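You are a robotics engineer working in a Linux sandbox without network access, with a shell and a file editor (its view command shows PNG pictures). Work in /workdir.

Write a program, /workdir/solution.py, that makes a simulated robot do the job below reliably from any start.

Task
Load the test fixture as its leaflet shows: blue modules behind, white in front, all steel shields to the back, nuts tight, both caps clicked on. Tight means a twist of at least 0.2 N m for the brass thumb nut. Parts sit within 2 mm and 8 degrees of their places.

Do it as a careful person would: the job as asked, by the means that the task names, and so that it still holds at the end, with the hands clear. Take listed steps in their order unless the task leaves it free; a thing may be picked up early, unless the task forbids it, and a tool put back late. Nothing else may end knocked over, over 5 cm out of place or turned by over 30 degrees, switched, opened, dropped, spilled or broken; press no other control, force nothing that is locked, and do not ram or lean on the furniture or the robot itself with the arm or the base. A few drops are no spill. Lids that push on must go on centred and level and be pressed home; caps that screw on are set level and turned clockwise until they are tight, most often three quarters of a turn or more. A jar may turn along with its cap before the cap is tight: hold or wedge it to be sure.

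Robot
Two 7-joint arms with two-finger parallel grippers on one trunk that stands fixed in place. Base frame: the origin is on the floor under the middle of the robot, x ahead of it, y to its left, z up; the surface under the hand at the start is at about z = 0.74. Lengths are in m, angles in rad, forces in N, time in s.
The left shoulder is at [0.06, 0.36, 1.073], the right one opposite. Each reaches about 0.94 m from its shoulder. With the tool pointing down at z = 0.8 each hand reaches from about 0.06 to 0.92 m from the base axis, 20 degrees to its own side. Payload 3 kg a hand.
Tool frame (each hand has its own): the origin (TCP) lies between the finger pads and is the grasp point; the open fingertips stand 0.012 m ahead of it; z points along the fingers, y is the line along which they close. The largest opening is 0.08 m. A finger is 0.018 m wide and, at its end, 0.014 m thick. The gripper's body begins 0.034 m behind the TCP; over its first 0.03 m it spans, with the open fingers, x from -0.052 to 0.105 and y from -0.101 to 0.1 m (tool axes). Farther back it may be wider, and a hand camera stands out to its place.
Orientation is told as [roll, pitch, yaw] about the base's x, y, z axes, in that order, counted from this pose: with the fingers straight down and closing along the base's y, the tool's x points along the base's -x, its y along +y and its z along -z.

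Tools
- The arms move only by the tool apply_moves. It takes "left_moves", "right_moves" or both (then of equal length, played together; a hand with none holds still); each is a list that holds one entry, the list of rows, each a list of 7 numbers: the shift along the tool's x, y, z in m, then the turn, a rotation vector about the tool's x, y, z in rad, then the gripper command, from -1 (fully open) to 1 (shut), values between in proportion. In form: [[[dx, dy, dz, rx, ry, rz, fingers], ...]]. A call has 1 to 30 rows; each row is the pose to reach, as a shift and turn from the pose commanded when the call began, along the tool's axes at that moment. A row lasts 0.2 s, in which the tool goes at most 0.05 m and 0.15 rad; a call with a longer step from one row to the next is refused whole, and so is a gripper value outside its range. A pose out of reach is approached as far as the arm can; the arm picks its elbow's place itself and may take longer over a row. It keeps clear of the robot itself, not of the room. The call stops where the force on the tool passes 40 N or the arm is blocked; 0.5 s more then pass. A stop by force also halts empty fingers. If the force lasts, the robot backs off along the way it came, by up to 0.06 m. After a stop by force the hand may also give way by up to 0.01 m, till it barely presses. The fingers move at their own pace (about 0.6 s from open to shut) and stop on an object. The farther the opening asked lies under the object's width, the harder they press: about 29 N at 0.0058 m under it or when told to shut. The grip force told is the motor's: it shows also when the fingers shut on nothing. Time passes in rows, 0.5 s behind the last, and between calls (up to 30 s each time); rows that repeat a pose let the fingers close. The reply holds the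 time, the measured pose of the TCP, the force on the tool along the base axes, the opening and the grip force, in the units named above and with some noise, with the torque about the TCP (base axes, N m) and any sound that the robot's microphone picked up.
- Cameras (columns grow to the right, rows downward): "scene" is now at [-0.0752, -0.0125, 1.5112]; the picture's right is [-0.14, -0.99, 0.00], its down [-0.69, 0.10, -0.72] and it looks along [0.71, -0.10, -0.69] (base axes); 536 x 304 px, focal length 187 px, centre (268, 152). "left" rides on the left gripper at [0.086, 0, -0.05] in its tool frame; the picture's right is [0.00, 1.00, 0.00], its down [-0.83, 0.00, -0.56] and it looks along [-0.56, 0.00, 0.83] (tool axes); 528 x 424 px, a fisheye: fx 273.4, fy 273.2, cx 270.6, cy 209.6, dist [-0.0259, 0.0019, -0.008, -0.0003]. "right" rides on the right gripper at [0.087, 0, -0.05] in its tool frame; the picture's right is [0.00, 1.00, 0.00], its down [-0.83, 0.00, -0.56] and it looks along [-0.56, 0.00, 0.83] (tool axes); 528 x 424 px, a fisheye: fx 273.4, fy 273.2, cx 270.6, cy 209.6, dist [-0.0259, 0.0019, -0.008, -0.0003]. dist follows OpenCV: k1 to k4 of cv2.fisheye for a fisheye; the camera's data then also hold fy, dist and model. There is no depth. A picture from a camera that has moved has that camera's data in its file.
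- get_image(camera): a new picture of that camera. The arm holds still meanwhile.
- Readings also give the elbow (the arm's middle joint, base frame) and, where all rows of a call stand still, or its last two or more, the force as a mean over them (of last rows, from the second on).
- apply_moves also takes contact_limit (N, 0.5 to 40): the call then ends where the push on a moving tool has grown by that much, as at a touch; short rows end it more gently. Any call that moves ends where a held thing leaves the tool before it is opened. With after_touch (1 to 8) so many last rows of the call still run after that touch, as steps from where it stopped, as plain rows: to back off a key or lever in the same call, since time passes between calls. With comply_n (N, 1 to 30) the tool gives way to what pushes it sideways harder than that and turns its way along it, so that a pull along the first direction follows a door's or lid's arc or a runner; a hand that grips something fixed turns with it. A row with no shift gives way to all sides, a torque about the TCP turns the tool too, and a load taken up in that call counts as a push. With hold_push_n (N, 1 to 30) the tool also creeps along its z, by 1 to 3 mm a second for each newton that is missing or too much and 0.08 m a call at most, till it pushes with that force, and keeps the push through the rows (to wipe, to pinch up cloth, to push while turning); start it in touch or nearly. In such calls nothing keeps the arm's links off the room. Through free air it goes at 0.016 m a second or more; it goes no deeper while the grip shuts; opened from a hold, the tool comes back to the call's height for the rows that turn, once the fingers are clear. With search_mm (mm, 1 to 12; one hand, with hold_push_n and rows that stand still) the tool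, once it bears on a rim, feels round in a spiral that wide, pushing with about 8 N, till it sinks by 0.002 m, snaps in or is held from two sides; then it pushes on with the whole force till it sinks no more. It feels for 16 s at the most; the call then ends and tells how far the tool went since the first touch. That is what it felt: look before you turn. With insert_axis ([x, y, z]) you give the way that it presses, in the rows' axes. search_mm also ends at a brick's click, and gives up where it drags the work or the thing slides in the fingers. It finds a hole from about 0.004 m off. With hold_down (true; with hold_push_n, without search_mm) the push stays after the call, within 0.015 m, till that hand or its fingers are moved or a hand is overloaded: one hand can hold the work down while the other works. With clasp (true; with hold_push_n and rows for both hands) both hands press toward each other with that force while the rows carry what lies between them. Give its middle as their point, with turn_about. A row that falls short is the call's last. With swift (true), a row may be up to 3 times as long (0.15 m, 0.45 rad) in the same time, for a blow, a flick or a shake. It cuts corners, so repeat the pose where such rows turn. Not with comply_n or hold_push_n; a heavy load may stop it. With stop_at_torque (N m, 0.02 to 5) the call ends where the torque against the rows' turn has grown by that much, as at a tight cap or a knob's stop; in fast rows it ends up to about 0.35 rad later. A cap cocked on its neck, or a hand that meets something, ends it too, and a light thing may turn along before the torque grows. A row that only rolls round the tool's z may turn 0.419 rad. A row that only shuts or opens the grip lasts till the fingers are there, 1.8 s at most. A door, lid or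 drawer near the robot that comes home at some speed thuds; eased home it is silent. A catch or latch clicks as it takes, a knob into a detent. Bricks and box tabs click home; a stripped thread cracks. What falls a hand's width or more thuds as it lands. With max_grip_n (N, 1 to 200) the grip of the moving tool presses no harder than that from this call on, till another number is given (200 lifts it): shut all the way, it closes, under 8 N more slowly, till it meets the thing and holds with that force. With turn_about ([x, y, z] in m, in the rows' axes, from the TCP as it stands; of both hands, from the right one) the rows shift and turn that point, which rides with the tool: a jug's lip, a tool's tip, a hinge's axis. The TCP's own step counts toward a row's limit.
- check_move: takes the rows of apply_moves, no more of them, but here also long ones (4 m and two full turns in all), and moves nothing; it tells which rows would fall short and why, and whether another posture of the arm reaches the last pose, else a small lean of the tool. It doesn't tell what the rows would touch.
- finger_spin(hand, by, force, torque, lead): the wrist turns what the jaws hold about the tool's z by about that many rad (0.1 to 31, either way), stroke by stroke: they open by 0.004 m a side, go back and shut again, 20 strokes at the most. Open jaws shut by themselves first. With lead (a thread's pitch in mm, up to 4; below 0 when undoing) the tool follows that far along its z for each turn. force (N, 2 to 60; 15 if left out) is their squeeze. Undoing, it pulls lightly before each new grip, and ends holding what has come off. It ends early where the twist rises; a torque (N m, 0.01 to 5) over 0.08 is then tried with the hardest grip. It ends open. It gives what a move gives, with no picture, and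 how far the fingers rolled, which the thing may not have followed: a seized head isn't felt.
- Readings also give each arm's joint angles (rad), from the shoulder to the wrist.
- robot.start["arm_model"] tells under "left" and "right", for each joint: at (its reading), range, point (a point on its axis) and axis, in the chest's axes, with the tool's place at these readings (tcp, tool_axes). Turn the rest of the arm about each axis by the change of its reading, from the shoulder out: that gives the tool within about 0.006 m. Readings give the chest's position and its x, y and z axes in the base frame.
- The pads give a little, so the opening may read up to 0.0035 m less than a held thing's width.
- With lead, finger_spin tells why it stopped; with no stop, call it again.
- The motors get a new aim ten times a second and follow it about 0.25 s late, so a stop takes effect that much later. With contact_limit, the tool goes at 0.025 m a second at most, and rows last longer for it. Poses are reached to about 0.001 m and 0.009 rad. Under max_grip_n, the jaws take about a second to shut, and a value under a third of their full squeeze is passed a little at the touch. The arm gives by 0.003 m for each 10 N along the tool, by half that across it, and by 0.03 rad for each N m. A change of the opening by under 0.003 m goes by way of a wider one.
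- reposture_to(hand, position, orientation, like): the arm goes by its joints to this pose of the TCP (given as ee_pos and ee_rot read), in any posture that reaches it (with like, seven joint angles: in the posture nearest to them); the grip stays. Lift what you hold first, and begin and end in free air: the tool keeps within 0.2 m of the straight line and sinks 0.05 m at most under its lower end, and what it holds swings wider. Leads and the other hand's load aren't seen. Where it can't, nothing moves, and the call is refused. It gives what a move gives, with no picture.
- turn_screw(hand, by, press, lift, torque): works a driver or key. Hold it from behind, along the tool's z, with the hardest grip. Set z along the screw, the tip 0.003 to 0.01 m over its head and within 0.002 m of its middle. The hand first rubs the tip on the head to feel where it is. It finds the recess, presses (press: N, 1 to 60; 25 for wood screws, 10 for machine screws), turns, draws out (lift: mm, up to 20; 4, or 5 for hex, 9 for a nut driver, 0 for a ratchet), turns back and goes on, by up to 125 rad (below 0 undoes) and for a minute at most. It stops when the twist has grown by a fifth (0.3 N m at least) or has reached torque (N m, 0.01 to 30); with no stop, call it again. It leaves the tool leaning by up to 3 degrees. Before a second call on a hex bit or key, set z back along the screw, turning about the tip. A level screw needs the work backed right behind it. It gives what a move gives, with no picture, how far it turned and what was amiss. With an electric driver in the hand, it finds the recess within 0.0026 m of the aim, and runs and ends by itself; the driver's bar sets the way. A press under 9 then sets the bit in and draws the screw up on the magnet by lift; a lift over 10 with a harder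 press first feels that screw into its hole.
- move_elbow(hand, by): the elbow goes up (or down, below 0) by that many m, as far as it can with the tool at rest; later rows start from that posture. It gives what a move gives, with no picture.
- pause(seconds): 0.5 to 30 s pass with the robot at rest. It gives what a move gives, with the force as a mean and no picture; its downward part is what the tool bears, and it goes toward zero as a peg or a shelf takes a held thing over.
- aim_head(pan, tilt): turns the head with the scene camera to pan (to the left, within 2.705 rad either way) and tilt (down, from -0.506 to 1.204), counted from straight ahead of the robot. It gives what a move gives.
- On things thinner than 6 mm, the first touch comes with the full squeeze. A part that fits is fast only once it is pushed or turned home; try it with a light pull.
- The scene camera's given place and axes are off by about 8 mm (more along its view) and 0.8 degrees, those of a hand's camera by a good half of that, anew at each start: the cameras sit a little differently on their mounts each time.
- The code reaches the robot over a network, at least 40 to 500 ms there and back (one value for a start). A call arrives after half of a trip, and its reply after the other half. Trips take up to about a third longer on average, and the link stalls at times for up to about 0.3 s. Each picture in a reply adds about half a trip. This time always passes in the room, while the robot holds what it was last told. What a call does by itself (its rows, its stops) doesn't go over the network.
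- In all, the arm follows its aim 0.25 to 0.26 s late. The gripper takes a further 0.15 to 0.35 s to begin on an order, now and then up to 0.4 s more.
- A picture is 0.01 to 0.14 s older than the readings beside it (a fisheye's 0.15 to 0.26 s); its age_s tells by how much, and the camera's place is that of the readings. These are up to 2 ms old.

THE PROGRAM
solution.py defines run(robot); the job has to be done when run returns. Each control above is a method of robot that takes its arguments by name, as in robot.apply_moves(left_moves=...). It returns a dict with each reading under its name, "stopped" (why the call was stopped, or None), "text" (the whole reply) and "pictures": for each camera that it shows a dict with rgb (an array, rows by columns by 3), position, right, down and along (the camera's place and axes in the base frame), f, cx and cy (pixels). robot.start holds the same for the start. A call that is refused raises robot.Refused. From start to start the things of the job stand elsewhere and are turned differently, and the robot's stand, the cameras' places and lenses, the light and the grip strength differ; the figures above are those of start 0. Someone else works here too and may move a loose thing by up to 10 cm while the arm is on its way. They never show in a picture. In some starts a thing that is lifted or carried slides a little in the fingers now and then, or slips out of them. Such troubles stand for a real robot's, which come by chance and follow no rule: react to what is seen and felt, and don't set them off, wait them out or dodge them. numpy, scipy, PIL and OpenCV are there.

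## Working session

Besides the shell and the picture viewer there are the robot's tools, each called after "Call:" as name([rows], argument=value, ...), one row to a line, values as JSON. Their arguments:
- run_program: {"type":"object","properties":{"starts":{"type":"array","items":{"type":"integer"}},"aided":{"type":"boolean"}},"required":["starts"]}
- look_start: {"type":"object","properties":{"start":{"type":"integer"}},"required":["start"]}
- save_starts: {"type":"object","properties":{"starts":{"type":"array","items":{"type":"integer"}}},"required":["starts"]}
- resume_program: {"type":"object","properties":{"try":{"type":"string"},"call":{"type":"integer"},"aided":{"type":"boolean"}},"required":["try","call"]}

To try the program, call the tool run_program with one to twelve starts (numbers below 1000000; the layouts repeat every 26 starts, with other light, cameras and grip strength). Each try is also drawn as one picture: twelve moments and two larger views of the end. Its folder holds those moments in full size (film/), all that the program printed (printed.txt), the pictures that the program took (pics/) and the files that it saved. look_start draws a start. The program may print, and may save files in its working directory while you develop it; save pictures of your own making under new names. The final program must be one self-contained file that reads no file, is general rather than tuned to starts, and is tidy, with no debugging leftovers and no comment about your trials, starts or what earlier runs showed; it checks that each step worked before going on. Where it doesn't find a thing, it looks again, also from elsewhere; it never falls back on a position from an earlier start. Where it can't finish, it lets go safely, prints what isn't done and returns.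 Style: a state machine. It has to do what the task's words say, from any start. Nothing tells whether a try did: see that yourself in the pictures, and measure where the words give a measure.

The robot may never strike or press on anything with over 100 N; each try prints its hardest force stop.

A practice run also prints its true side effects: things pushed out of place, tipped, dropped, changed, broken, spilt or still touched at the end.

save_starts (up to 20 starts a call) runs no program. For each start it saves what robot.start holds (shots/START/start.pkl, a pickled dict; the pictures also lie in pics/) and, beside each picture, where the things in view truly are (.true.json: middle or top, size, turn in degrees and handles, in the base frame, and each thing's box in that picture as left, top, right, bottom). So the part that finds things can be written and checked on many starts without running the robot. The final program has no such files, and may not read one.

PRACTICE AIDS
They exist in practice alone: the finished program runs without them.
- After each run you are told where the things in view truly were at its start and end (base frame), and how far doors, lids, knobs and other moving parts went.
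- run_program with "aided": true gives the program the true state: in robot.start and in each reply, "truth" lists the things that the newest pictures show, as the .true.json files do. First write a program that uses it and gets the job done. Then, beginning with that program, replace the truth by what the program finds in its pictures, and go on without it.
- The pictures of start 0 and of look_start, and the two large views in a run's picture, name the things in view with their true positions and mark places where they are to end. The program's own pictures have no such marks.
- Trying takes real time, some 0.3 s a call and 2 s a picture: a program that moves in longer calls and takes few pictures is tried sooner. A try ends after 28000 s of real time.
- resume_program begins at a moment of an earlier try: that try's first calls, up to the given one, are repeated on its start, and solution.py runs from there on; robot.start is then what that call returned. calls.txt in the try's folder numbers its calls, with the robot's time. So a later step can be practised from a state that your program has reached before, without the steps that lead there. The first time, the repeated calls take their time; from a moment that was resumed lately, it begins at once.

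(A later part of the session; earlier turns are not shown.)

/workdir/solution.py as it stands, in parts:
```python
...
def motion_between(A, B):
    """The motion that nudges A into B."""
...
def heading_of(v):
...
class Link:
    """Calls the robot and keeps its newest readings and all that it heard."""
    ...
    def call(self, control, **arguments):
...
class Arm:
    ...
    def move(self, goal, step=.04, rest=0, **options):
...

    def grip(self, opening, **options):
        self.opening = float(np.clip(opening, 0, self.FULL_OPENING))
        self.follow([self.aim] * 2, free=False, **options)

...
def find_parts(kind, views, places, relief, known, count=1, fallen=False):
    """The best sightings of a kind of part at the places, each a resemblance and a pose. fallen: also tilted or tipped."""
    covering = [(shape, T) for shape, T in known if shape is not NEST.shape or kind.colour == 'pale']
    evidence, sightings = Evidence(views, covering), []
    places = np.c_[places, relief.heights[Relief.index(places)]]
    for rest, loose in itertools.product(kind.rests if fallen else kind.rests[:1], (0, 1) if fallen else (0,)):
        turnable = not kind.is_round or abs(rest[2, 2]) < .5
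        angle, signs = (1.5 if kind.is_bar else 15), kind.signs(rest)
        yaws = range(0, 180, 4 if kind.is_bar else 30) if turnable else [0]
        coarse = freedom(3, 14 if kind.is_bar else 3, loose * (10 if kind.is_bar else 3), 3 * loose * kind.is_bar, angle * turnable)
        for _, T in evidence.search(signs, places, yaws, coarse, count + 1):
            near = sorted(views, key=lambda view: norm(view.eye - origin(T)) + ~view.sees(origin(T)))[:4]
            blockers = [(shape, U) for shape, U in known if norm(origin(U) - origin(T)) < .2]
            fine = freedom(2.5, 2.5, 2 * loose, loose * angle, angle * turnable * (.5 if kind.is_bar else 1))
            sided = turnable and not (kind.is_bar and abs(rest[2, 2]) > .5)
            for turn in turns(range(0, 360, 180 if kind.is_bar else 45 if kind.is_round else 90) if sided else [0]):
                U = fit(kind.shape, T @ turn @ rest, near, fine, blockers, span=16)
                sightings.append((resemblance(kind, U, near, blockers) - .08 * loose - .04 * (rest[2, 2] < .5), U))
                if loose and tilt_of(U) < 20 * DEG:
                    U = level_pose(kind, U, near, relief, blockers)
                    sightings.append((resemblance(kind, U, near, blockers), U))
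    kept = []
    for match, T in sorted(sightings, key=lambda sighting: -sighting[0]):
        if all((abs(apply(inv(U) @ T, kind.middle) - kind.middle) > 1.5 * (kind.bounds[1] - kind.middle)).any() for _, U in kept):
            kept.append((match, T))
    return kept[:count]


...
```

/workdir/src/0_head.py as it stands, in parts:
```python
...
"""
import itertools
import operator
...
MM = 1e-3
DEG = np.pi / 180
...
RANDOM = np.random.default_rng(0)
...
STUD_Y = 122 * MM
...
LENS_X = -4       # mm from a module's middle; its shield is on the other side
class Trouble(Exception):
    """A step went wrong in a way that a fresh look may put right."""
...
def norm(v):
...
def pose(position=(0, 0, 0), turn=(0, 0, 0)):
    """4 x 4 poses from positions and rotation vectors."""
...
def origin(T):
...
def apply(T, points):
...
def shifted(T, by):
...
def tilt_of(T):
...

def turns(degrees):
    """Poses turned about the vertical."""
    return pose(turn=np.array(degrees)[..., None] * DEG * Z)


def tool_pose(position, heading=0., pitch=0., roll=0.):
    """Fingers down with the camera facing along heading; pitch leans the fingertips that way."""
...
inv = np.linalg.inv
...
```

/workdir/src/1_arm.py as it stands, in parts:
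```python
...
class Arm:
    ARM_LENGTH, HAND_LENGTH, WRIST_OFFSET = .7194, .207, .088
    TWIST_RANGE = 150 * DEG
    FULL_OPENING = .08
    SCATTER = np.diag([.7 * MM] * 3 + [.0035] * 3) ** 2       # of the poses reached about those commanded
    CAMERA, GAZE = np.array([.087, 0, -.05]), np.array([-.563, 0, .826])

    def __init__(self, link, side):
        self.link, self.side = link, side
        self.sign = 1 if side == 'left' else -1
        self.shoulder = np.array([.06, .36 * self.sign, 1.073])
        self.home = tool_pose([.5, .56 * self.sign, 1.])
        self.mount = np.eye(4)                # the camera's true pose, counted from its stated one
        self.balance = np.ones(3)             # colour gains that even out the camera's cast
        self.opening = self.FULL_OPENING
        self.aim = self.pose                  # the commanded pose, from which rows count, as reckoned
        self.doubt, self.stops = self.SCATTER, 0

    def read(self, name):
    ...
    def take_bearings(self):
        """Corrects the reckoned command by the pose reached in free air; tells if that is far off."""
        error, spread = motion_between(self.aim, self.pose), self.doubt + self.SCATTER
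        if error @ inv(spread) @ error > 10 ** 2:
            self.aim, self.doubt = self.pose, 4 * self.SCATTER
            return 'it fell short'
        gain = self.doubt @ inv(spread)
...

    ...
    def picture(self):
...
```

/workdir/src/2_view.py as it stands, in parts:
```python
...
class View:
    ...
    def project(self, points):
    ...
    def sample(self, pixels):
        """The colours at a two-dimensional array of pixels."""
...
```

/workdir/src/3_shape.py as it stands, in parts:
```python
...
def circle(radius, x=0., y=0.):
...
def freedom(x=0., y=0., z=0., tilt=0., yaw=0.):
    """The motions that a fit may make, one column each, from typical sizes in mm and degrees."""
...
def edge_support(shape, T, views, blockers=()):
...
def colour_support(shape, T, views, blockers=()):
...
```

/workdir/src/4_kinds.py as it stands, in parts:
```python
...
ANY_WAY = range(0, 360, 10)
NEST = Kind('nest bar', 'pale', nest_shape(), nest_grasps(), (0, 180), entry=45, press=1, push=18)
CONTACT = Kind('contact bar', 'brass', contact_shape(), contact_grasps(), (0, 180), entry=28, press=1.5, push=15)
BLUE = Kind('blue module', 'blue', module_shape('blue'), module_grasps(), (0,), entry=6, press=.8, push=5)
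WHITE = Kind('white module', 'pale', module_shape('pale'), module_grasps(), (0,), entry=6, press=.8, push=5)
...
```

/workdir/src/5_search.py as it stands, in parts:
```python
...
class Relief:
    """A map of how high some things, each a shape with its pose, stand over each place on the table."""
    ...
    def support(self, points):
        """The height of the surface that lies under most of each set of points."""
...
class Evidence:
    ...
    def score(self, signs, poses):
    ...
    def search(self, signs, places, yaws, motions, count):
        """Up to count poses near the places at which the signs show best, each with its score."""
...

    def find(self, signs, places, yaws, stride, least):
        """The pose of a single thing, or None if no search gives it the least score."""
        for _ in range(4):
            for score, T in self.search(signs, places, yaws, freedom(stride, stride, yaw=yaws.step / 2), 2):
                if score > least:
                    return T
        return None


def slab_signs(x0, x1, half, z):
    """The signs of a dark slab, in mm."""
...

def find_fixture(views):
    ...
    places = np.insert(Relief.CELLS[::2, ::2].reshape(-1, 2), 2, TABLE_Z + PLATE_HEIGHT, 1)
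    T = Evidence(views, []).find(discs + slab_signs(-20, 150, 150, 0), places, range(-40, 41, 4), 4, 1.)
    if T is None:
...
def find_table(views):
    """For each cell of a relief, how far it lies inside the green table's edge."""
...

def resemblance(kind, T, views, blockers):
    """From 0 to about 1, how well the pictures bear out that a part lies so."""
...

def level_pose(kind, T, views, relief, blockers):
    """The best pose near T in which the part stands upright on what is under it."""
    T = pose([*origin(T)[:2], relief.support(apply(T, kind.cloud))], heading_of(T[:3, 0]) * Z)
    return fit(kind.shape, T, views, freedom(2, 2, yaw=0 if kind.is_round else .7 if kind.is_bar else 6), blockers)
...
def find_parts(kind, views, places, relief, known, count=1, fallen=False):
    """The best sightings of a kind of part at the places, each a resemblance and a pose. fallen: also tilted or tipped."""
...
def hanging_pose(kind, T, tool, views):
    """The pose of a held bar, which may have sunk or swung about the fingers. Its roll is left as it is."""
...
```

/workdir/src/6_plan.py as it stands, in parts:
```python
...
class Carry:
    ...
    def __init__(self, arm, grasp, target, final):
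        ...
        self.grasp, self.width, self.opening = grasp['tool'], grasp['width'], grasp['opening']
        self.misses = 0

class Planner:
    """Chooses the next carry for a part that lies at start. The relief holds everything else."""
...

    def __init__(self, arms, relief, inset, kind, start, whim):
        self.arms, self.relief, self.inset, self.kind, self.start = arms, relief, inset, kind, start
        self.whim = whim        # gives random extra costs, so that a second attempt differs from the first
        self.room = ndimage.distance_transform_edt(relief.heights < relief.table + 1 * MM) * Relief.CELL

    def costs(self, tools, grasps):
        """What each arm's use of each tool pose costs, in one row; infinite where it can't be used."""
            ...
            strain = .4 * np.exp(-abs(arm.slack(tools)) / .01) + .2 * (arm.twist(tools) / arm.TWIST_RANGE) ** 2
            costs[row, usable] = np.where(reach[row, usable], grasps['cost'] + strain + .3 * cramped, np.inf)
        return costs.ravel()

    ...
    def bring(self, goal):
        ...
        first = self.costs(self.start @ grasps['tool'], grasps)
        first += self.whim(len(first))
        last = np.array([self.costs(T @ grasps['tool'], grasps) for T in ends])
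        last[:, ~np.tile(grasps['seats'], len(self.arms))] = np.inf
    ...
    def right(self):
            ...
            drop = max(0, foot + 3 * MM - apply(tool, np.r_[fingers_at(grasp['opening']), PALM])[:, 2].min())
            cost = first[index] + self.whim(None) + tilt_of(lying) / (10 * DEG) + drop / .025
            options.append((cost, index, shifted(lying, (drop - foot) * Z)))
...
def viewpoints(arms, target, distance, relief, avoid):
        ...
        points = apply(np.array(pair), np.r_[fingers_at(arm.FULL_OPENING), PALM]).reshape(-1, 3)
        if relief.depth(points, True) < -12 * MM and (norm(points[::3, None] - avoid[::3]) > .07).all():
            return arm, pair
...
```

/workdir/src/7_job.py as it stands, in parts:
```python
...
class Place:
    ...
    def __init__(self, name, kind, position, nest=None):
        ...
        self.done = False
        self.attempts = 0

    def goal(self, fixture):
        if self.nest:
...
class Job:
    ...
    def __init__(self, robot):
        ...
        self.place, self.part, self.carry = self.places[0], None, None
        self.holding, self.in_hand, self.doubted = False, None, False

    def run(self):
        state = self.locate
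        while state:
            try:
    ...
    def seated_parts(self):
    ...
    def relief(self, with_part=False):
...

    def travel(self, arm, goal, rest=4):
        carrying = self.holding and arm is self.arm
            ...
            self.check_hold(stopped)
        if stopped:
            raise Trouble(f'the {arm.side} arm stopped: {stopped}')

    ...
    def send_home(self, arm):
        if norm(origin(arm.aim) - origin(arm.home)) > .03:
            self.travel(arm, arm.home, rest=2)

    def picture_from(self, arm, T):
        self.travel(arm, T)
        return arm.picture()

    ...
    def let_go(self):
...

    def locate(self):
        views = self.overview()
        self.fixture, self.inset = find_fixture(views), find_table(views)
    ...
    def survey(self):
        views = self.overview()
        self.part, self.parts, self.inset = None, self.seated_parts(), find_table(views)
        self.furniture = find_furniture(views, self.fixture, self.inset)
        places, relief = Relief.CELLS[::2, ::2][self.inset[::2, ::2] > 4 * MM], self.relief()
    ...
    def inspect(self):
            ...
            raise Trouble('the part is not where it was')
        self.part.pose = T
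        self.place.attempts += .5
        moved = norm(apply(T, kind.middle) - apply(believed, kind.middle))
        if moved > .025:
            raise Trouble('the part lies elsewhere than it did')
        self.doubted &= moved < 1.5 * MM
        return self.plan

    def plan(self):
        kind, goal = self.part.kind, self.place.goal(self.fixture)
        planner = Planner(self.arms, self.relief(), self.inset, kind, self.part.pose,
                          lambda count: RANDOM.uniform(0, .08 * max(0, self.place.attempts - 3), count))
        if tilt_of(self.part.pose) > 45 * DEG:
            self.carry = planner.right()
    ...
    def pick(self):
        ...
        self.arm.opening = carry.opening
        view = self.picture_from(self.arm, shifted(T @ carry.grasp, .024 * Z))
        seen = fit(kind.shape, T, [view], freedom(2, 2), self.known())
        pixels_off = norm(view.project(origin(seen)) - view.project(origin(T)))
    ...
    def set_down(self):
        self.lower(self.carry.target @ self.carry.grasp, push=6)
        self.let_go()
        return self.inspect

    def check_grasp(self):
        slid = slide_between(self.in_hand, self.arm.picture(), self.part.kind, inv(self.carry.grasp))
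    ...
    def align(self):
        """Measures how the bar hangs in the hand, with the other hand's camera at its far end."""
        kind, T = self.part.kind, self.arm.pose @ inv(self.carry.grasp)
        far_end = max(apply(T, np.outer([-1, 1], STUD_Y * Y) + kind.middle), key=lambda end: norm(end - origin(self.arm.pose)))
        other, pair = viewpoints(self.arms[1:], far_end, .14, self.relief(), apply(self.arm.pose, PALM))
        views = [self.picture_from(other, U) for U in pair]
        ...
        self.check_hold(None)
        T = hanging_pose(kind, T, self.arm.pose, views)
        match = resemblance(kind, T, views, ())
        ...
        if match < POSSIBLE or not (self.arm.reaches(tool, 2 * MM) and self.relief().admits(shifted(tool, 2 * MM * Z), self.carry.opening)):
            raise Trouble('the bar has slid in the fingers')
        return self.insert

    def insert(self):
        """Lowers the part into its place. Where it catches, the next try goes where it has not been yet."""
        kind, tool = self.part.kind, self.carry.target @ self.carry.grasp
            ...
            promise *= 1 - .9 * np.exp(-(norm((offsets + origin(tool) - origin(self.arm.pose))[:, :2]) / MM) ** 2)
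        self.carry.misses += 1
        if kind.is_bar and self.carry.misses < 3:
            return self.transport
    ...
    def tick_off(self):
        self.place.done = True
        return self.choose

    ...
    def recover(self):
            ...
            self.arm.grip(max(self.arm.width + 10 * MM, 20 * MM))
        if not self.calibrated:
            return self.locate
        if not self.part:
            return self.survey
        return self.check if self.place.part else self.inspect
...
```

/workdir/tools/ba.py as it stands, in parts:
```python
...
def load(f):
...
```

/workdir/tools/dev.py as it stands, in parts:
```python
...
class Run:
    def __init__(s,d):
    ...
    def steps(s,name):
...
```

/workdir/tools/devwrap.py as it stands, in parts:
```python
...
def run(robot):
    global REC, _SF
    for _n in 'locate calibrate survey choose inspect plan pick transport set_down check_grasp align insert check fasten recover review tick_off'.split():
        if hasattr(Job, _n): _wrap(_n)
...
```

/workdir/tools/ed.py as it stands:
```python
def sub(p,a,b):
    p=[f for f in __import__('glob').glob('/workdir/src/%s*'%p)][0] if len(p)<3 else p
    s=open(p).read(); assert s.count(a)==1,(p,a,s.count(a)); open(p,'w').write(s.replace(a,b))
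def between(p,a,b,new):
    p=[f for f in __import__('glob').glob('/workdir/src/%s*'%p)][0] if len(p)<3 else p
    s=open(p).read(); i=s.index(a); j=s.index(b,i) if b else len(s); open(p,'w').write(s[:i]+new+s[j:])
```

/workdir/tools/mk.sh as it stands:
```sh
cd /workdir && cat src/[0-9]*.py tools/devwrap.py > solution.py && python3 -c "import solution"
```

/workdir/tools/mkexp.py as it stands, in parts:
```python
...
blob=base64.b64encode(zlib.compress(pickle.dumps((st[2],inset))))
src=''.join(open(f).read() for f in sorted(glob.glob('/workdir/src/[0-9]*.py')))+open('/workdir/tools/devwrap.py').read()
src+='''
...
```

```bash
cd /workdir; cat > /tmp/e.py <<'E'
exec(open('/workdir/tools/ed.py').read())
between('5','    def find(self','def slab_signs','''    def find(self, signs, places, yaws, stride, least):
        """The pose of a single thing, or None if no search gives it the least score."""
        motions = freedom(stride, stride, yaw=yaws.step / 2)
        matches = [match for _ in range(2) for match in self.search(signs, places, yaws, motions, 2)]
        return max(matches + [(least, None)], key=first_item)[1]


''')
sub('5','range(-40, 41, 4), 4, 1.)','range(-40, 41, 4), 4, .85)')
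between('5','def resemblance','def level_pose','''def lens_contrast(T, views, x, z):
    """How much darker than its surroundings a module is at a place, given in mm, where its lens might be."""
    rings = apply(T, np.array([np.c_[circle(radius, x), np.full(12, z)] for radius in (2, 4.6)]) * MM)
    lens, around = np.mean([np.median(view.sample(view.project(rings))[..., 2], 1) for view in views], 0)
    return np.clip(1 - lens / (around + 1), -.1, .4)


def resemblance(kind, T, views, blockers):
    """From 0 to about 1, how well the pictures bear out that a part lies so."""
    match = edge_support(kind.shape, T, views, blockers) * (.3 + colour_support(kind.shape, T, views, blockers))
    if kind in (BLUE, WHITE) and tilt_of(T) < 45 * DEG:
        match += .3 * lens_contrast(T, views, LENS_X, 6.6) - .06
    elif kind in (BLUE, WHITE) and tilt_of(T) > 135 * DEG:
        match -= max(.15, *(lens_contrast(T, views, x, 0) for x in (LENS_X, -LENS_X))) - .15
    return match


''')
sub('1','tool_pose([.5, .56 * self.sign, 1.])','tool_pose([.7, .6 * self.sign, .98])     # well out, as the shoulder may flip over nearer in')
sub('6','''    def __init__(self, arms, relief, inset, kind, start, whim):
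        self.arms, self.relief, self.inset, self.kind, self.start = arms, relief, inset, kind, start
        self.whim = whim        # gives random extra costs, so that a second attempt differs from the first
''','''    def __init__(self, arms, relief, inset, kind, start, tried):
        self.arms, self.relief, self.inset, self.kind, self.start = arms, relief, inset, kind, start
        self.tried = tried        # carries that failed; grasps like theirs cost more
''')
sub('6','''            costs[row, usable] = np.where(reach[row, usable], grasps['cost'] + strain + .3 * cramped, np.inf)
''','''            worn = sum(.15 * np.exp(-((grasps['tool'] - carry.grasp) ** 2 @ [10, 10, 10, 2000]).sum(1))
                       for carry in self.tried if carry.arm is arm)
            costs[row, usable] = np.where(reach[row, usable], grasps['cost'] + strain + .3 * cramped + worn, np.inf)
''')
sub('6','''        first += self.whim(len(first))
''','')
sub('6','first[index] + self.whim(None) + tilt_of','first[index] + RANDOM.uniform(0, .2) + tilt_of')
sub('6','avoid[::3]) > .07)','avoid[::3]) > .085)')
sub('7','''        planner = Planner(self.arms, self.relief(), self.inset, kind, self.part.pose,
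                          lambda count: RANDOM.uniform(0, .08 * max(0, self.place.attempts - 3), count))
''','''        planner = Planner(self.arms, self.relief(), self.inset, kind, self.part.pose, self.place.tried)
''')
sub('7','''        self.attempts = 0

''','''        self.attempts, self.tried = 0, []

''')
E
python3 /tmp/e.py; cat > /tmp/a.py <<'E'
exec(open('/workdir/tools/dev.py').read())
Q=[]
for s in range(26):
    r=pickle.load(open('shots/%d/start.pkl'%s,'rb')); Q+=[np.r_[r['left_joint angles'][:3],r['left_ee_pos']],np.r_[r['right_joint angles'][:3],r['right_ee_pos']]]
print(np.min(Q,0),np.max(Q,0))
for d in ('030_start9','030_start4'):
    r=Run(d)
    for n,j,V in r.steps('inspect'):
        k=j.part.kind
        if k is not WHITE or not V: continue
        known,rel=j.known(),j.relief(); T=level_pose(k,j.part.pose,V,rel,known); m=resemblance(k,T,V,known)
        P=Relief.CELLS[::2,::2][j.inset[::2,::2]>4*MM]; P=P[norm(P-origin(T)[:2])<.03]
        rests=k.rests; o=[]
        for rest in rests:
            k.rests=[rest]; s=find_parts(k,V,P,rel,known,1,True); o.append('%.2f/%.0f'%(s[0][0],tilt_of(s[0][1])/DEG) if s else '-')
        k.rests=rests; print(d,n,'%.2f'%m,*o)
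E
python3 /tmp/a.py
```

```text
[-0.74 -0.41 -0.03  0.37 -0.33  1.  ] [0.31 0.15 0.16 0.64 0.64 1.1 ]
030_start9 267 0.69 0.69/2 0.42/86 0.39/180 0.45/94
030_start9 279 0.65 0.65/0 0.28/75 0.38/180 0.26/90
030_start9 304 0.65 - - - -
030_start9 323 0.64 0.65/2 0.30/95 0.38/180 0.43/85
030_start9 336 0.63 0.63/0 0.23/90 0.35/180 0.30/67
030_start9 364 0.68 0.68/0 0.39/97 0.36/180 0.48/104
030_start9 377 0.71 0.71/0 0.29/110 0.39/180 0.33/113
030_start9 408 0.68 0.69/0 0.41/86 0.39/180 0.39/93
030_start9 420 0.65 0.65/0 0.27/112 0.36/180 0.30/115
030_start9 442 0.56 0.57/2 0.45/90 0.42/180 0.45/90
030_start9 446 0.37 0.58/2 0.44/90 0.42/180 0.40/112
030_start9 450 0.56 0.58/1 0.42/97 0.42/180 0.37/97
030_start9 454 0.59 0.60/0 0.42/90 0.39/180 0.40/89
030_start9 458 0.38 0.58/0 0.40/112 0.40/180 0.37/95
030_start9 462 0.55 0.56/2 0.42/84 0.52/166 0.40/112
030_start4 268 0.78 0.78/0 0.37/93 0.39/180 0.46/91
030_start4 280 0.72 0.72/0 0.36/110 0.34/179 0.33/113
030_start4 302 0.74 0.75/0 0.39/97 0.43/180 0.36/90
030_start4 315 0.76 0.76/0 0.26/90 0.34/180 0.30/72
030_start4 335 0.73 0.74/0 0.36/96 0.39/180 0.46/98
030_start4 348 0.74 0.73/0 0.27/113 0.34/179 0.31/112
030_start4 368 0.78 0.77/0 0.46/95 0.44/180 0.49/91
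030_start4 389 0.64 0.64/0 0.40/87 0.52/163 0.40/93
```

```bash
cd /workdir; cat > /tmp/e.py <<'E'
exec(open('/workdir/tools/ed.py').read())
sub('5','- .04 * (rest[2, 2] < .5)','- .07 * (rest[2, 2] < .5)')
sub('1','''    def grip(self, opening''','''    def unwind(self):
        """Goes home by the joints, into the posture with the elbow on top. The hand has to be high in free air."""
        bearing = heading_of(origin(self.home) - self.shoulder)
        self.link.call('reposture_to', hand=self.side, position=origin(self.home).tolist(), orientation=[0., 0., 0.],
                       like=[float(bearing), .5, 0., 1.65, 0., 1., float(bearing)])
        self.aim, self.doubt = self.pose, self.SCATTER

    def grip(self, opening''')
E
python3 /tmp/e.py; python3 - <<'E'
import pickle,numpy as np
for s in range(26):
    r=pickle.load(open('/workdir/shots/%d/start.pkl'%s,'rb'))
    if s<2 or r['left_joint angles'][1]<-.15 or r['right_joint angles'][1]<-.15: print(s,r['left_ee_pos'],r['left_ee_rot'],r['left_joint angles'],r['right_ee_pos'],r['right_joint angles'][:3])
E
cat src/0*.py src/1*.py > solution.py; cat >> solution.py <<'E'
def run(robot):
    np.set_printoptions(precision=2,suppress=True,linewidth=200)
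    link=Link(robot); A=[Arm(link,'left'),Arm(link,'right')]
    def show(a,t): print(t,a.side,'t%.1f'%link.readings['time_s'],motion_between(a.home,a.pose)*1e3,a.read('joint angles'),link.readings['stopped'])
    for a in A:
        try: a.unwind(); show(a,'unwind')
        except robot.Refused as e: print('refused',e)
        a.grip(.08); show(a,'still')
    a=A[0]
    a.move(tool_pose([.55,.56,1.])); show(a,'near')
    try:
        link.call('reposture_to',hand='left',position=[.55,.56,1.],orientation=[0,0,0],like=[2.5,-.1,-2.6,2.3,0,.9,-.4]); a.aim=a.pose; show(a,'flip')
    except robot.Refused as e: print('refused',e)
    print(a.move(a.home,rest=2)); show(a,'home')
    try: a.unwind(); show(a,'unwind')
    except robot.Refused as e: print('refused',e)
E
```

```text
0 [0.6159, 0.2372, 1.0767] [0.0, 0.0, 0.0] [0.136, 0.061, 0.084, 1.979, -0.005, 1.103, 0.222] [0.5926, -0.2882, 1.0692] [0.086, -0.026, 0.049]
1 [0.5465, 0.2776, 1.0405] [0.0, 0.0, 0.0] [0.091, -0.126, 0.075, 2.299, 0.012, 0.969, 0.159] [0.5463, -0.2286, 1.0863] [0.168, -0.141, 0.094]
2 [0.4875, 0.1811, 1.0857] [0.0, 0.0, 0.0] [0.25, -0.267, 0.138, 2.321, 0.04, 1.084, 0.363] [0.6087, -0.2531, 1.0577] [0.11, 0.047, 0.084]
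7 [0.4555, 0.2373, 1.0688] [0.0, 0.0, -0.002] [0.129, -0.408, 0.161, 2.496, 0.073, 1.051, 0.239] [0.6206, -0.2851, 1.0871] [0.096, 0.042, 0.038]
8 [0.5032, 0.2456, 1.0528] [0.0, 0.0, 0.0] [0.103, -0.251, 0.143, 2.393, 0.042, 0.997, 0.218] [0.4894, -0.2728, 1.0411] [0.096, -0.293, 0.101]
9 [0.5696, 0.2758, 1.0673] [0.0, 0.0, 0.0] [0.094, -0.087, 0.068, 2.182, 0.007, 1.047, 0.157] [0.488, -0.2077, 1.061] [0.178, -0.269, 0.157]
10 [0.5256, 0.2346, 1.0889] [0.0, 0.0, -0.002] [0.133, -0.211, 0.124, 2.257, 0.03, 1.093, 0.239] [0.4964, -0.2845, 1.0169] [0.094, -0.244, 0.077]
12 [0.3745, 0.6381, 1.0005] [0.0, 0.0, 0.0] [-0.74, -0.288, 0.014, 2.581, 0.005, 0.848, -0.73] [0.531, -0.2346, 0.9993] [0.169, -0.087, 0.091]
13 [0.6155, 0.2375, 1.0351] [0.0, 0.0, 0.0] [0.138, 0.098, 0.082, 2.042, -0.009, 1.002, 0.223] [0.5381, -0.2885, 1.0848] [0.061, -0.202, 0.082]
16 [0.4998, 0.2023, 1.0964] [0.0, 0.0, -0.002] [0.19, -0.264, 0.143, 2.29, 0.042, 1.114, 0.311] [0.601, -0.22, 1.0622] [0.173, 0.042, 0.082]
17 [0.5228, 0.1886, 1.0809] [0.0, 0.0, -0.002] [0.265, -0.168, 0.086, 2.234, 0.016, 1.075, 0.342] [0.5462, -0.3145, 1.0615] [0.031, -0.164, 0.059]
18 [0.4815, 0.2142, 1.104] [0.0, 0.0, 0.0] [0.183, -0.335, 0.136, 2.339, 0.049, 1.136, 0.291] [0.5904, -0.3093, 0.9995] [0.093, 0.04, 0.003]
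21 [0.3734, 0.6398, 0.999] [0.0, 0.0, 0.0] [-0.744, -0.286, 0.014, 2.583, 0.005, 0.845, -0.733] [0.5138, -0.2508, 1.0452] [0.113, -0.213, 0.119]
23 [0.5606, 0.2827, 1.094] [0.0, 0.0, 0.0] [0.094, -0.14, 0.058, 2.169, 0.009, 1.112, 0.147] [0.4955, -0.1736, 1.038] [0.307, -0.182, 0.094]
25 [0.6273, 0.1894, 1.0634] [0.0, 0.0, 0.0] [0.199, 0.14, 0.098, 1.911, -0.016, 1.091, 0.304] [0.5111, -0.2105, 1.041] [0.223, -0.182, 0.094]
```

```bash
cd /workdir; sed -i 's/bearing = heading_of(origin(self.home) - self.shoulder)/swing = -float(heading_of(origin(self.home) - self.shoulder))/; s/like=\[float(bearing), .5, 0., 1.65, 0., 1., float(bearing)\]/like=[swing, .5, 0., 1.65, 0., 1., swing]/' src/1_arm.py solution.py; grep -n swing src/1_arm.py
```

```text
139:        swing = -float(heading_of(origin(self.home) - self.shoulder))
141:                       like=[swing, .5, 0., 1.65, 0., 1., swing])
```

Call:
run_program(starts=[7,12], aided=true)

```text
start 7: the program ran to its end; ended at 20 s after 8 calls; force stops 0; side effects: none; picture: runs/031_start7/film.png
truly, at the start (base frame, m): nest bar middle [0.934, -0.345, 0.749], turned -67.0 degrees; contact bar middle [0.729, -0.358, 0.746], turned -94.0 degrees; blue sensor module middle [0.829, 0.343, 0.748], turned -91.0 degrees; blue sensor module middle [0.828, 0.302, 0.748], turned -91.0 degrees; blue sensor module middle [0.827, 0.261, 0.748], turned -91.0 degrees; blue sensor module middle [0.826, 0.22, 0.748], turned -91.0 degrees; blue sensor module middle [0.825, 0.179, 0.748], turned -91.0 degrees; nest bar middle [0.787, -0.361, 0.749], turned -89.0 degrees; contact bar middle [0.673, -0.321, 0.746], turned -94.0 degrees; white sensor module middle [0.777, 0.344, 0.748], turned 89.0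 degrees; white sensor module middle [0.776, 0.303, 0.748], turned 89.0 degrees; white sensor module middle [0.775, 0.262, 0.748], turned 89.0 degrees; white sensor module middle [0.774, 0.221, 0.748], turned 89.0 degrees; white sensor module middle [0.773, 0.18, 0.748], turned 89.0 degrees; brass thumb nut middle [0.633, 0.25, 0.747], turned -114.0 degrees; brass thumb nut middle [0.645, 0.298, 0.747], turned -80.0 degrees
truly, at the end (base frame, m): nest bar middle [0.934, -0.345, 0.749], turned -67.0 degrees; contact bar middle [0.729, -0.358, 0.746], turned -94.0 degrees; blue sensor module middle [0.829, 0.343, 0.748], turned -91.0 degrees; blue sensor module middle [0.828, 0.302, 0.748], turned -91.0 degrees; blue sensor module middle [0.827, 0.261, 0.748], turned -91.0 degrees; blue sensor module middle [0.826, 0.22, 0.748], turned -91.0 degrees; blue sensor module middle [0.825, 0.179, 0.748], turned -91.0 degrees; nest bar middle [0.787, -0.361, 0.749], turned -89.0 degrees; contact bar middle [0.673, -0.321, 0.746], turned -94.0 degrees; white sensor module middle [0.777, 0.344, 0.748], turned 89.0 degrees; white sensor module middle [0.776, 0.303, 0.748], turned 89.0 degrees; white sensor module middle [0.775, 0.262, 0.748], turned 89.0 degrees; white sensor module middle [0.774, 0.221, 0.748], turned 89.0 degrees; white sensor module middle [0.773, 0.18, 0.748], turned 89.0 degrees; brass thumb nut middle [0.633, 0.25, 0.747], turned -114.0 degrees; brass thumb nut middle [0.645, 0.298, 0.747], turned -80.0 degrees
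unwind left t3.0 [ 0.4 -0.9  0.4  0.  -2.   5. ] [-0.32  0.5  -0.04  1.61  0.02  1.03 -0.37] None
still left t4.8 [0.2 0.3 0.1 0.  0.  5. ] [-0.33  0.5  -0.04  1.61  0.02  1.04 -0.37] None
unwind right t7.0 [ 0.1  1.3  0.5 -2.   0.   0. ] [-0.34  0.5  -0.02  1.61  0.01  1.04 -0.36] None
still right t8.8 [ 0.3  0.1  0.5 -2.   0.  -2. ] [-0.34  0.5  -0.02  1.61  0.01  1.04 -0.36] None
near left t11.0 [-148.7  -39.2   18.9    0.     0.    -3. ] [-0.33  0.04 -0.06  2.22  0.    0.88 -0.39] None
flip left t16.6 [-149.8   -39.6    20.3    -3.     -1.99   -4.  ] [-0.98  0.04  0.59  2.23 -0.02  0.89 -0.38] None
None
home left t18.4 [-2.4   1.   -2.4   3.99  3.01  6.99] [-0.77  0.55  0.5   1.61 -0.29  1.06 -0.18] None
unwind left t20.1 [ 0.4 -0.3 -0.2 -2.   0.  -2. ] [-0.34  0.5  -0.02  1.61  0.02  1.04 -0.37] None

start 12: the program ran to its end; ended at 16 s after 8 calls; force stops 0; side effects: none; picture: runs/031_start12/film.png
truly, at the start (base frame, m): nest bar middle [0.906, -0.388, 0.749], turned -77.0 degrees; contact bar middle [0.739, -0.363, 0.746], turned -93.0 degrees; blue sensor module middle [0.864, 0.306, 0.748], turned -103.0 degrees; blue sensor module middle [0.855, 0.266, 0.748], turned -103.0 degrees; blue sensor module middle [0.846, 0.226, 0.748], turned -103.0 degrees; blue sensor module middle [0.837, 0.186, 0.748], turned -103.0 degrees; blue sensor module middle [0.828, 0.146, 0.748], turned -103.0 degrees; nest bar middle [0.806, -0.374, 0.749], turned -95.0 degrees; contact bar middle [0.646, -0.308, 0.746], turned -114.0 degrees; white sensor module middle [0.814, 0.318, 0.748], turned 77.0 degrees; white sensor module middle [0.805, 0.278, 0.748], turned 77.0 degrees; white sensor module middle [0.795, 0.238, 0.748], turned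 77.0 degrees; white sensor module middle [0.786, 0.198, 0.748], turned 77.0 degrees; white sensor module middle [0.777, 0.158, 0.748], turned 77.0 degrees; brass thumb nut middle [0.589, 0.316, 0.747], turned -126.0 degrees; brass thumb nut middle [0.623, 0.155, 0.747], turned -115.0 degrees
truly, at the end (base frame, m): nest bar middle [0.906, -0.388, 0.749], turned -77.0 degrees; contact bar middle [0.739, -0.363, 0.746], turned -93.0 degrees; blue sensor module middle [0.837, 0.186, 0.748], turned -103.0 degrees; blue sensor module middle [0.828, 0.146, 0.748], turned -103.0 degrees; nest bar middle [0.806, -0.374, 0.749], turned -95.0 degrees; contact bar middle [0.646, -0.308, 0.746], turned -114.0 degrees; white sensor module middle [0.795, 0.238, 0.748], turned 77.0 degrees; white sensor module middle [0.786, 0.198, 0.748], turned 77.0 degrees; white sensor module middle [0.777, 0.158, 0.748], turned 77.0 degrees; brass thumb nut middle [0.589, 0.316, 0.747], turned -126.0 degrees; brass thumb nut middle [0.623, 0.155, 0.747], turned -115.0 degrees; brass thumb nut middle [0.701, 0.204, 0.747], turned -92.0 degrees; brass thumb nut middle [0.695, 0.063, 0.747], turned -78.0 degrees; red coding cap middle [0.608, -0.055, 0.752], turned -76.0 degrees; yellow coding cap middle [0.677, 0.019, 0.752], turned -84.0 degrees; blue t-shirt middle [0.655, 0.754, 0.755], its own corners (two of the hem, then the upper outer ends) [[0.94, 0.835, 0.742], [0.948, 0.794, 0.755], [0.603, 0.929, 0.752], [0.598, 0.928, 0.741]], the middle of its top edge [0.499, 0.774, 0.752], 31% lying open
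unwind left t2.5 [ 0.1  0.   0.  -3.  -0.   1. ] [-0.35  0.5  -0.01  1.61  0.01  1.04 -0.36] None
still left t3.5 [ 0.2  0.1  0.1 -3.  -0.   3. ] [-0.35  0.5  -0.01  1.61  0.01  1.04 -0.36] None
unwind right t5.5 [ 0.4  0.   0.2  3.  -0.   0. ] [-0.34  0.5  -0.03  1.61  0.02  1.04 -0.37] None
still right t6.5 [-0.1 -0.2  0.3  2.  -2.  -2. ] [-0.34  0.5  -0.03  1.61  0.02  1.04 -0.37] None
near left t8.0 [-151.3   -41.5    22.3     4.     -3.      2.01] [-0.36  0.02 -0.03  2.23 -0.    0.88 -0.38] None
flip left t12.9 [-150.5   -40.1    20.3     0.01   -5.      4.  ] [-1.04  0.03  0.65  2.23 -0.02  0.88 -0.37] None
None
home left t14.7 [ 2.6  -0.4   0.7   1.01  3.   -5.  ] [-0.8   0.57  0.55  1.58 -0.33  1.08 -0.17] None
unwind left t16.4 [ 0.3   0.4   0.2  -3.    4.    2.01] [-0.34  0.5  -0.02  1.6   0.01  1.04 -0.36] None
```

```bash
cd /workdir; cat > /tmp/e.py <<'E'
exec(open('/workdir/tools/ed.py').read())
between('1','    def unwind','    def grip','''    def unwind(self):
        """Goes home by the joints, if it can, into the posture with the elbow on top. It has to be high in free air."""
        swing = -float(heading_of(origin(self.home) - self.shoulder))
        with contextlib.suppress(self.link.robot.Refused):
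            reply = self.link.call('reposture_to', hand=self.side, position=origin(self.home).tolist(),
                                   orientation=[0., 0., 0.], like=[swing, .5, 0., 1.6, 0., 1., swing])
            self.aim, self.doubt = self.pose if reply['stopped'] else self.home, self.SCATTER

''')
sub('0','import itertools','import contextlib\nimport itertools')
sub('1',"            return 'it fell short'","            return self.FELL_SHORT")
sub('1',"    FULL_OPENING = .08\n","    FULL_OPENING = .08\n    FELL_SHORT = 'it fell short'\n")
sub('7','        state = self.locate\n','        state = self.begin\n')
sub('7','''    def locate(self):
''','''    def begin(self):
        for arm in self.arms:
            arm.unwind()
        return self.locate

    def locate(self):
''')
sub('7','def travel(self, arm, goal, rest=4):','def travel(self, arm, goal, rest=4, exactly=True):')
sub('7','''        if stopped:
            raise Trouble(f'the {arm.side} arm''','''        if stopped and (exactly or stopped != arm.FELL_SHORT):
            raise Trouble(f'the {arm.side} arm''')
sub('7','''            self.travel(arm, arm.home, rest=2)
''','''            self.travel(arm, arm.home, rest=2)
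            if abs(arm.read('joint angles')[2]) > .6:
                arm.unwind()
''')
sub('7','''        self.travel(arm, T)
        return arm.picture()''','''        self.travel(arm, T, exactly=False)
        return arm.picture()''')
sub('7','''        view = self.picture_from(self.arm, shifted(T @ carry.grasp, .024 * Z))
''','''        self.travel(self.arm, shifted(T @ carry.grasp, .024 * Z))
        view = self.arm.picture()
''')
sub('7','''        self.part, self.parts, self.inset = None, self.seated_parts(), find_table(views)
''','''        self.parts = [part for part in self.parts if part is self.part or part in self.seated_parts()]
        self.part, self.inset = None, find_table(views)
''')
sub('7','''        if moved > .025:
            raise Trouble('the part lies elsewhere than it did')
        self.doubted &= moved < 1.5 * MM
        return self.plan
''','''        self.doubted &= moved < 1.5 * MM
        if moved > .025:
            self.disturbed = True
            raise Trouble('the part lies elsewhere than it did')
        return self.plan
''')
sub('7','''        self.part, self.inset = None, find_table(views)
''','''        self.part, self.disturbed, self.inset = None, False, find_table(views)
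''')
sub('7','self.holding, self.in_hand, self.doubted = False, None, False','self.holding, self.in_hand, self.doubted, self.disturbed = False, None, False, False')
sub('7','''        if not self.calibrated:
            return self.locate
        if not self.part:
''','''        if self.carry:
            self.place.tried.append(self.carry)
            self.carry = None
        if not self.calibrated:
            return self.locate
        if self.disturbed or not self.part:
''')
sub('7','''        self.let_go()
        return self.inspect
''','''        self.let_go()
        self.carry = None
        return self.inspect
''')
sub('7','''        self.place.done = True
''','''        self.place.done, self.carry = True, None
''')
sub('7','''                self.part.pose = T
                place.fast &= over''','''                self.part.pose = T if kind.is_round else flat_pose(apply(T, kind.middle), goal[2, 3], T)
                place.fast &= over''')
sub('0','''def turns(degrees)''','''def flat_pose(position, height, T):
    """The level pose over or under a position that is turned like T."""
    return pose([*position[:2], height], heading_of(T[:3, 0]) * Z)


def turns(degrees)''')
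sub('5','T = pose([*origin(T)[:2], relief.support(apply(T, kind.cloud))], heading_of(T[:3, 0]) * Z)','T = flat_pose(origin(T), relief.support(apply(T, kind.cloud)), T)')
sub('7','''            raise Trouble('the bar has slid in the fingers')
        return self.insert
''','''            raise Trouble('the bar has slid in the fingers')
        self.carry.rounds += 1
        swung = norm(apply(T, kind.corners) - apply(believed, kind.corners)).max()
        return self.transport if swung > 9 * MM and self.carry.rounds < 3 else self.insert
''')
sub('7','''        kind, T = self.part.kind, self.arm.pose @ inv(self.carry.grasp)
        far_end = max(apply(T, np.outer([-1, 1], STUD_Y * Y) + kind.middle), key=lambda end: norm(end - origin(self.arm.pose)))
''','''        kind, believed = self.part.kind, self.arm.pose @ inv(self.carry.grasp)
        ends = apply(believed, np.outer([-1, 1], STUD_Y * Y) + kind.middle)
        far_end = ends[norm(ends - origin(self.arm.pose)).argmax()]
''')
sub('7','T = hanging_pose(kind, T, self.arm.pose, views)','T = hanging_pose(kind, believed, self.arm.pose, views)')
sub('7','''        self.carry.misses += 1
        if kind.is_bar and self.carry.misses < 3:''','''        if kind.is_bar and self.carry.rounds < 4:''')
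sub('6','self.misses = 0','self.rounds = 0        # how often a bar has been lined up')
E
python3 /tmp/e.py; grep -h ' align ' runs/03*/log.txt runs/025*/log.txt | sed 's/.*align//' | cut -c1-100; grep -h -A3 ' align ' runs/030*/log.txt runs/025*/log.txt | grep -o 'short=.*' | tr '\n' ' '
```

```text
 match=0.61 at [848.7 -49.1 817.4] yaw -180.0 tilt 0.4 TRUE[-0.7  0.1  1.6] y0 t0
 match=0.62 at [778.6 -49.5 809.1] yaw 179.7 tilt 1.6 TRUE[ 0.4 -0.5  1.9] y0 t4
 match=0.59 at [849.  -49.6 817.7] yaw 179.8 tilt 0.4 TRUE[ 0.  -0.4  0.3] y0 t1
 match=0.50 at [787.4 -53.1 806.5] yaw 177.2 tilt 4.6 TRUE[0.6 1.1 0.5] y176 t4
 match=0.62 at [847.4 -50.8 817. ] yaw 0.1 tilt 0.4 TRUE[0.6 0.8 0. ] y0 t1
 match=0.75 at [775.6 -51.2 811.4] yaw 179.9 tilt 2.4 TRUE[0.4 0.2 0.6] y180 t2
 match=0.68 at [848.4 -50.5 817.4] yaw -179.9 tilt 0.2 TRUE[0.6 0.5 0.6] y0 t0
 match=0.72 at [777.2 -50.5 817.7] yaw 0.2 tilt 0.2 TRUE[0.8 0.5 0.3] y0 t0
 match=0.57 at [848.7 -47.6 815.7] yaw -179.7 tilt 0.1 TRUE[ 0.3 -0.4  0.3] y0 t0
 match=0.67 at [776.7 -52.3 815.5] yaw -0.2 tilt 0.6 TRUE[ 0.3 -0.7  0.5] y0 t0
 match=0.62 at [851.6 -49.8 811.2] yaw -0.8 tilt 0.3 TRUE[ 0.4 -0.2  1.8] y-1 t1
 at [777.5 -51.4 814.1] yaw 0.2 tilt 0.1 TRUE[ 0.5 -0.6  0.9] y0 t0
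 at [775.1 -47.1 815.9] yaw 0.0 tilt 0.0 TRUE[-0.1  0.1  1.1] y0 t0
 at [775.3 -46.4 814.1] yaw 0.0 tilt 0.3 TRUE[-0.3 -0.6  0.9] y0 t0
 at [779.4 -49.8 813.6] yaw 0.2 tilt 0.1 TRUE[-0.4 -0.2  0.4] y0 t0
 at [776.6 -50.9 814.3] yaw 0.1 tilt 0.2 TRUE[ 0.4 -1.1  0.7] y0 t0
 at [775.6 -49.5 815.4] yaw -0.1 tilt 0.2 TRUE[ 0.4 -0.5  0.6] y0 t0
 at [778.4 -51.8 813. ] yaw -0.2 tilt 0.2 TRUE[-0.4 -1.2  1. ] y0 t0
 at [774.5 -53.5 812.3] yaw -0.2 tilt 0.3 TRUE[-0.5 -0.5 -0.3] y0 t0
 at [777.3 -48.6 813.1] yaw 179.6 tilt 0.1 TRUE[-0.3  0.6  0.9] y180 t0
 match=0.66 at [773.2 -51.1 813. ] yaw 0.3 tilt 0.3 TRUE[-0.2  0.1  2. ] y0 t0
 match=0.72 at [849.1 -50.5 815.4] yaw -179.8 tilt 0.9 TRUE[-0.1 -0.5  0.6] y0 t1
 match=0.76 at [775.3 -52.  811.9] yaw 0.2 tilt 2.7 TRUE[-0.3  0.   1.1] y0 t3
 match=0.55 at [850.  -49.5 816.2] yaw 0.0 tilt 0.5 TRUE[-1.   0.5  0.8] y0 t0
 match=0.58 at [777.8 -50.5 816.1] yaw 179.7 tilt 0.4 TRUE[-0.8  0.5  0.9] y0 t0
 match=0.59 at [849.7 -52.  816.2] yaw 0.2 tilt 0.4 TRUE[-0.7  0.   0.8] y0 t0
 match=0.66 at [778.  -51.9 816.7] yaw 179.9 tilt 0.1 TRUE[-0.   0.9  1.3] y0 t0
 match=0.57 at [849.6 -51.3 817.9] yaw 180.0 tilt 0.3 TRUE[0.4 0.3 0.1] y0 t0
 match=0.67 at [776.5 -50.9 815.9] yaw -0.0 tilt 0.5 TRUE[ 0.5 -0.1  0.1] y180 t1
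 match=0.66 at [850.4 -49.6 814.8] yaw 178.4 tilt 0.1 TRUE[ 0.6 -0.4  1.2] y-2 t5
 at [776.9 -52.  814.4] yaw 0.1 tilt 0.1 TRUE[ 0.1 -0.  -2.4] y0 t2
 at [776.6 -53.5 816.3] yaw 0.1 tilt 0.4 TRUE[ 0.4 -0.5  0.7] y0 t0
 at [775.3 -51.9 813.3] yaw 0.0 tilt 0.3 TRUE[-0.3 -0.1  0.7] y0 t0
 match=0.69 at [775.6 -52.5 814.2] yaw -0.1 tilt 0.5 TRUE[0.4 0.5 0.8] y0 t0
 match=0.63 at [849.  -49.1 816. ] yaw 0.3 tilt 0.3 TRUE[-1.  -0.9  1. ] y0 t0
 match=0.73 at [777.4 -51.2 815.8] yaw -180.0 tilt 0.0 TRUE[-0.4  0.2  1.2] y0 t0
 match=0.61 at [852.8 -48.7 812.8] yaw -1.4 tilt 0.1 TRUE[-0.8 -0.3  1.2] y-1 t2
 match=0.7 at [779.3 -47.7 813.7] yaw 179.9 tilt 0.4 TRUE[-0.3 -0.3  2.3] y0 t0
 match=0.63 at [847.6 -51.  816.6] yaw 0.3 tilt 0.4 TRUE[ 0.4 -0.   0.4] y0 t0
 at [777.  -50.1 817.9] yaw 0.1 tilt 0.0
 at [776.9 -50.3 816.1] yaw 0.0 tilt 0.3
 at [776.8 -51.  816.7] yaw 0.2 tilt 0.2
 at [779.2 -51.1 816.1] yaw 0.2 tilt 0.2
 at [776.1 -50.6 817.7] yaw 0.2 tilt 0.2
 at [778.7 -50.9 817.9] yaw 0.1 tilt 0.2
 at [776.8 -50.6 817.2] yaw 0.3 tilt 0.1
 at [777.7 -50.8 816.7] yaw 0.4 tilt 0.2
 at [776.7 -50.4 818.3] yaw 0.1 tilt 0.3
 at [777.  -50.1 816.3] yaw 0.2 tilt 0.1
 at [776.8 -51.  817. ] yaw 0.1 tilt 0.1
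 at [776.8 -50.7 817.4] yaw 0.2 tilt 0.3
 at [776.  -51.  816.7] yaw 0.2 tilt 0.0
 at [777.5 -50.5 818.1] yaw 0.2 tilt 0.0
 at [777.3 -51.  816.7] yaw 0.2 tilt 0.1
 at [777.  -50.6 815.8] yaw 0.1 tilt 0.2
short=0.45 short=0.41 short=0.27 short=4.76 short=0.32 short=-0.28 short=0.41 short=0.19 short=0.10 short=0.27 short=-0.60 short=-0.92 short=-0.32 short=-0.50 short=0.23 short=0.30 short=-0.53 short=-0.54 short=-0.23 short=-0.36 short=0.0 short=-0.14 short=0.13 short=-0.06 short=0.14 short=-0.67 short=0.27 
```

```bash
cd /workdir; cat > /tmp/e.py <<'E'
exec(open('/workdir/tools/ed.py').read())
sub('4','press=1, push=18)','press=1, push=18, slack=6)')
sub('4','press=1.5, push=15)','press=1.5, push=15, slack=4)')
sub('/workdir/tools/devwrap.py',"'locate calibrate","'begin locate calibrate")
E
python3 /tmp/e.py; grep -n "rounds\|disturbed" src/*.py | cut -c1-140; sh tools/mk.sh; cat tools/mock.py
```

```text
src/6_plan.py:11:        self.rounds = 0        # how often a bar has been lined up
src/7_job.py:57:        self.holding, self.in_hand, self.doubted, self.disturbed = False, None, False, False
src/7_job.py:207:        self.part, self.disturbed, self.inset = None, False, find_table(views)
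src/7_job.py:263:            self.disturbed = True
src/7_job.py:338:        self.carry.rounds += 1
src/7_job.py:340:        return self.transport if swung > 9 * MM and self.carry.rounds < 3 else self.insert
src/7_job.py:360:        if kind.is_bar and self.carry.rounds < 4:
src/7_job.py:422:        if self.disturbed or not self.part:
# ideal robot, blind: exercises the control flow
import pickle,glob,os,sys,random
src=open('/workdir/solution.py').read(); exec(compile(src,'solution.py','exec'))
f=open('/workdir/runs/025_start2/replies.pkl','rb'); R=[pickle.load(f) for _ in range(4)]; PIC=[r for n,k,r in R if n=='get_image'][0]['pictures']; PIC=list(PIC.values())[0]
f=open('/workdir/runs/025_start2/states.pkl','rb'); S=[pickle.load(f) for _ in range(4)][-1][2]; INSET=np.load('/workdir/runs/025_start2/inset.npy').astype(float)
P=float(sys.argv[1]) if sys.argv[1:] else 0
class Robot:
    class Refused(Exception): pass
    def __init__(s): s.start=dict(R[0][2]); s.r=dict(s.start); s.r.pop('pictures'); s.T={k:Arm(Link(s),k).pose for k in('left','right')}
    def get_image(s,camera): return {'pictures':{camera:PIC},'truth':[{'name':'x','centre':[0,0,0]}]}
    def apply_moves(s,**kw):
        k='left' if 'left_moves' in kw else 'right'; rows=np.array(kw[k+'_moves'][0]); d=np.diff(np.r_[np.zeros((1,7)),rows],axis=0); assert norm(d[:,:3]).max()<.05
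        T=s.T[k]=s.T[k]@pose(rows[-1,:3],rows[-1,3:6]); r=s.r=dict(s.r); r[k+'_ee_pos']=origin(T); r[k+'_ee_rot']=Rotation.from_matrix(T[:3,:3]@np.diag([-1,1,-1])).as_euler('xyz')
        r['time_s']+=len(rows)*.2+.8; r[k+'_width']=(1-rows[-1,6])*.04 if rows[-1,6]<1 else J.carry.width; r['stopped']=None; r['heard']=None
        if 'stop_at_torque' in kw and random.random()<.4: r['stopped']='the torque grew'
        if 'contact_limit' in kw and random.random()<P: r['stopped']="row's line"; s.T[k]=shifted(T,.004*Z); r[k+'_ee_pos']=origin(s.T[k])
        if J.holding and random.random()<P/10: r['stopped']='left the tool'
        return r
def locate(j):
    global J; J=j
    j.fixture=S['fixture']; j.furniture=[(LEAFLET if l else TRAY,T) for l,T in S['fur']]; j.parts=[Part(_K[k],T) for k,T in S['loose']]; j.inset=INSET; j.calibrated=True; return j.choose
Job.locate=locate
fit=lambda shape,T,*a,**k:T
resemblance=lambda *a: .9 if random.random()>P else .3
slide_between=lambda *a:0.
find_parts=lambda kind,*a:[(.7,J.part.pose)]
_pk=type('p',(),{'dump':staticmethod(lambda *a:0)})
os.makedirs('/tmp/mock',exist_ok=True); os.chdir('/tmp/mock'); run(Robot())
```

```bash
cd /workdir; python3 - <<'E'
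exec(open('/workdir/tools/ed.py').read())
sub('/workdir/tools/mock.py',"    def apply_moves(s,**kw):","""    def reposture_to(s,hand,position,orientation,like):
        s.T[hand]=tool_pose(np.array(position)); r=s.r=dict(s.r); r[hand+'_ee_pos']=position; r[hand+'_ee_rot']=orientation; r['stopped']=None; return r
    def apply_moves(s,**kw):""")
E
(time python3 tools/mock.py 0.08) 2>&1 | tail -4; grep -v '^  ' /tmp/mock/log.txt | grep -v done | sort | uniq -c | sort -rn | head -12; tail -2 /tmp/mock/log.txt
```

```text
real	0m59.137s
user	0m58.221s
sys	0m0.968s
      2 no. 5 white module: the part seems to have been moved
      1 no. 5 blue module: the fingers met something on the way down
      1 no. 4 blue module: the fingers met something on the way down
      1 no. 2 white module: the part seems to have been moved
      1 left red cap: the part seems to have been moved
      1 left red cap: the fingers met something on the way down
      1 front left thumb nut: the part seems to have been moved
      1 cpu 59 calls 1018
      1 Traceback (most recent call last):
      1 AttributeError: 'NoneType' object has no attribute 'width'
      1 

cpu 59 calls 1018
```

```bash
cd /workdir; tail -7 /tmp/mock/log.txt | cut -c1-150; sed -i 's/else J.carry.width;/else J.carry.width if J.carry else .025;/' tools/mock.py; sh tools/mk.sh
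```

```text
  File "solution.py", line 1645, in f
  File "/workdir/tools/mock.py", line 16, in apply_moves
    r['time_s']+=len(rows)*.2+.8; r[k+'_width']=(1-rows[-1,6])*.04 if rows[-1,6]<1 else J.carry.width; r['stopped']=None; r['heard']=None
                                                                                        ^^^^^^^^^^^^^
AttributeError: 'NoneType' object has no attribute 'width'

cpu 59 calls 1018
```

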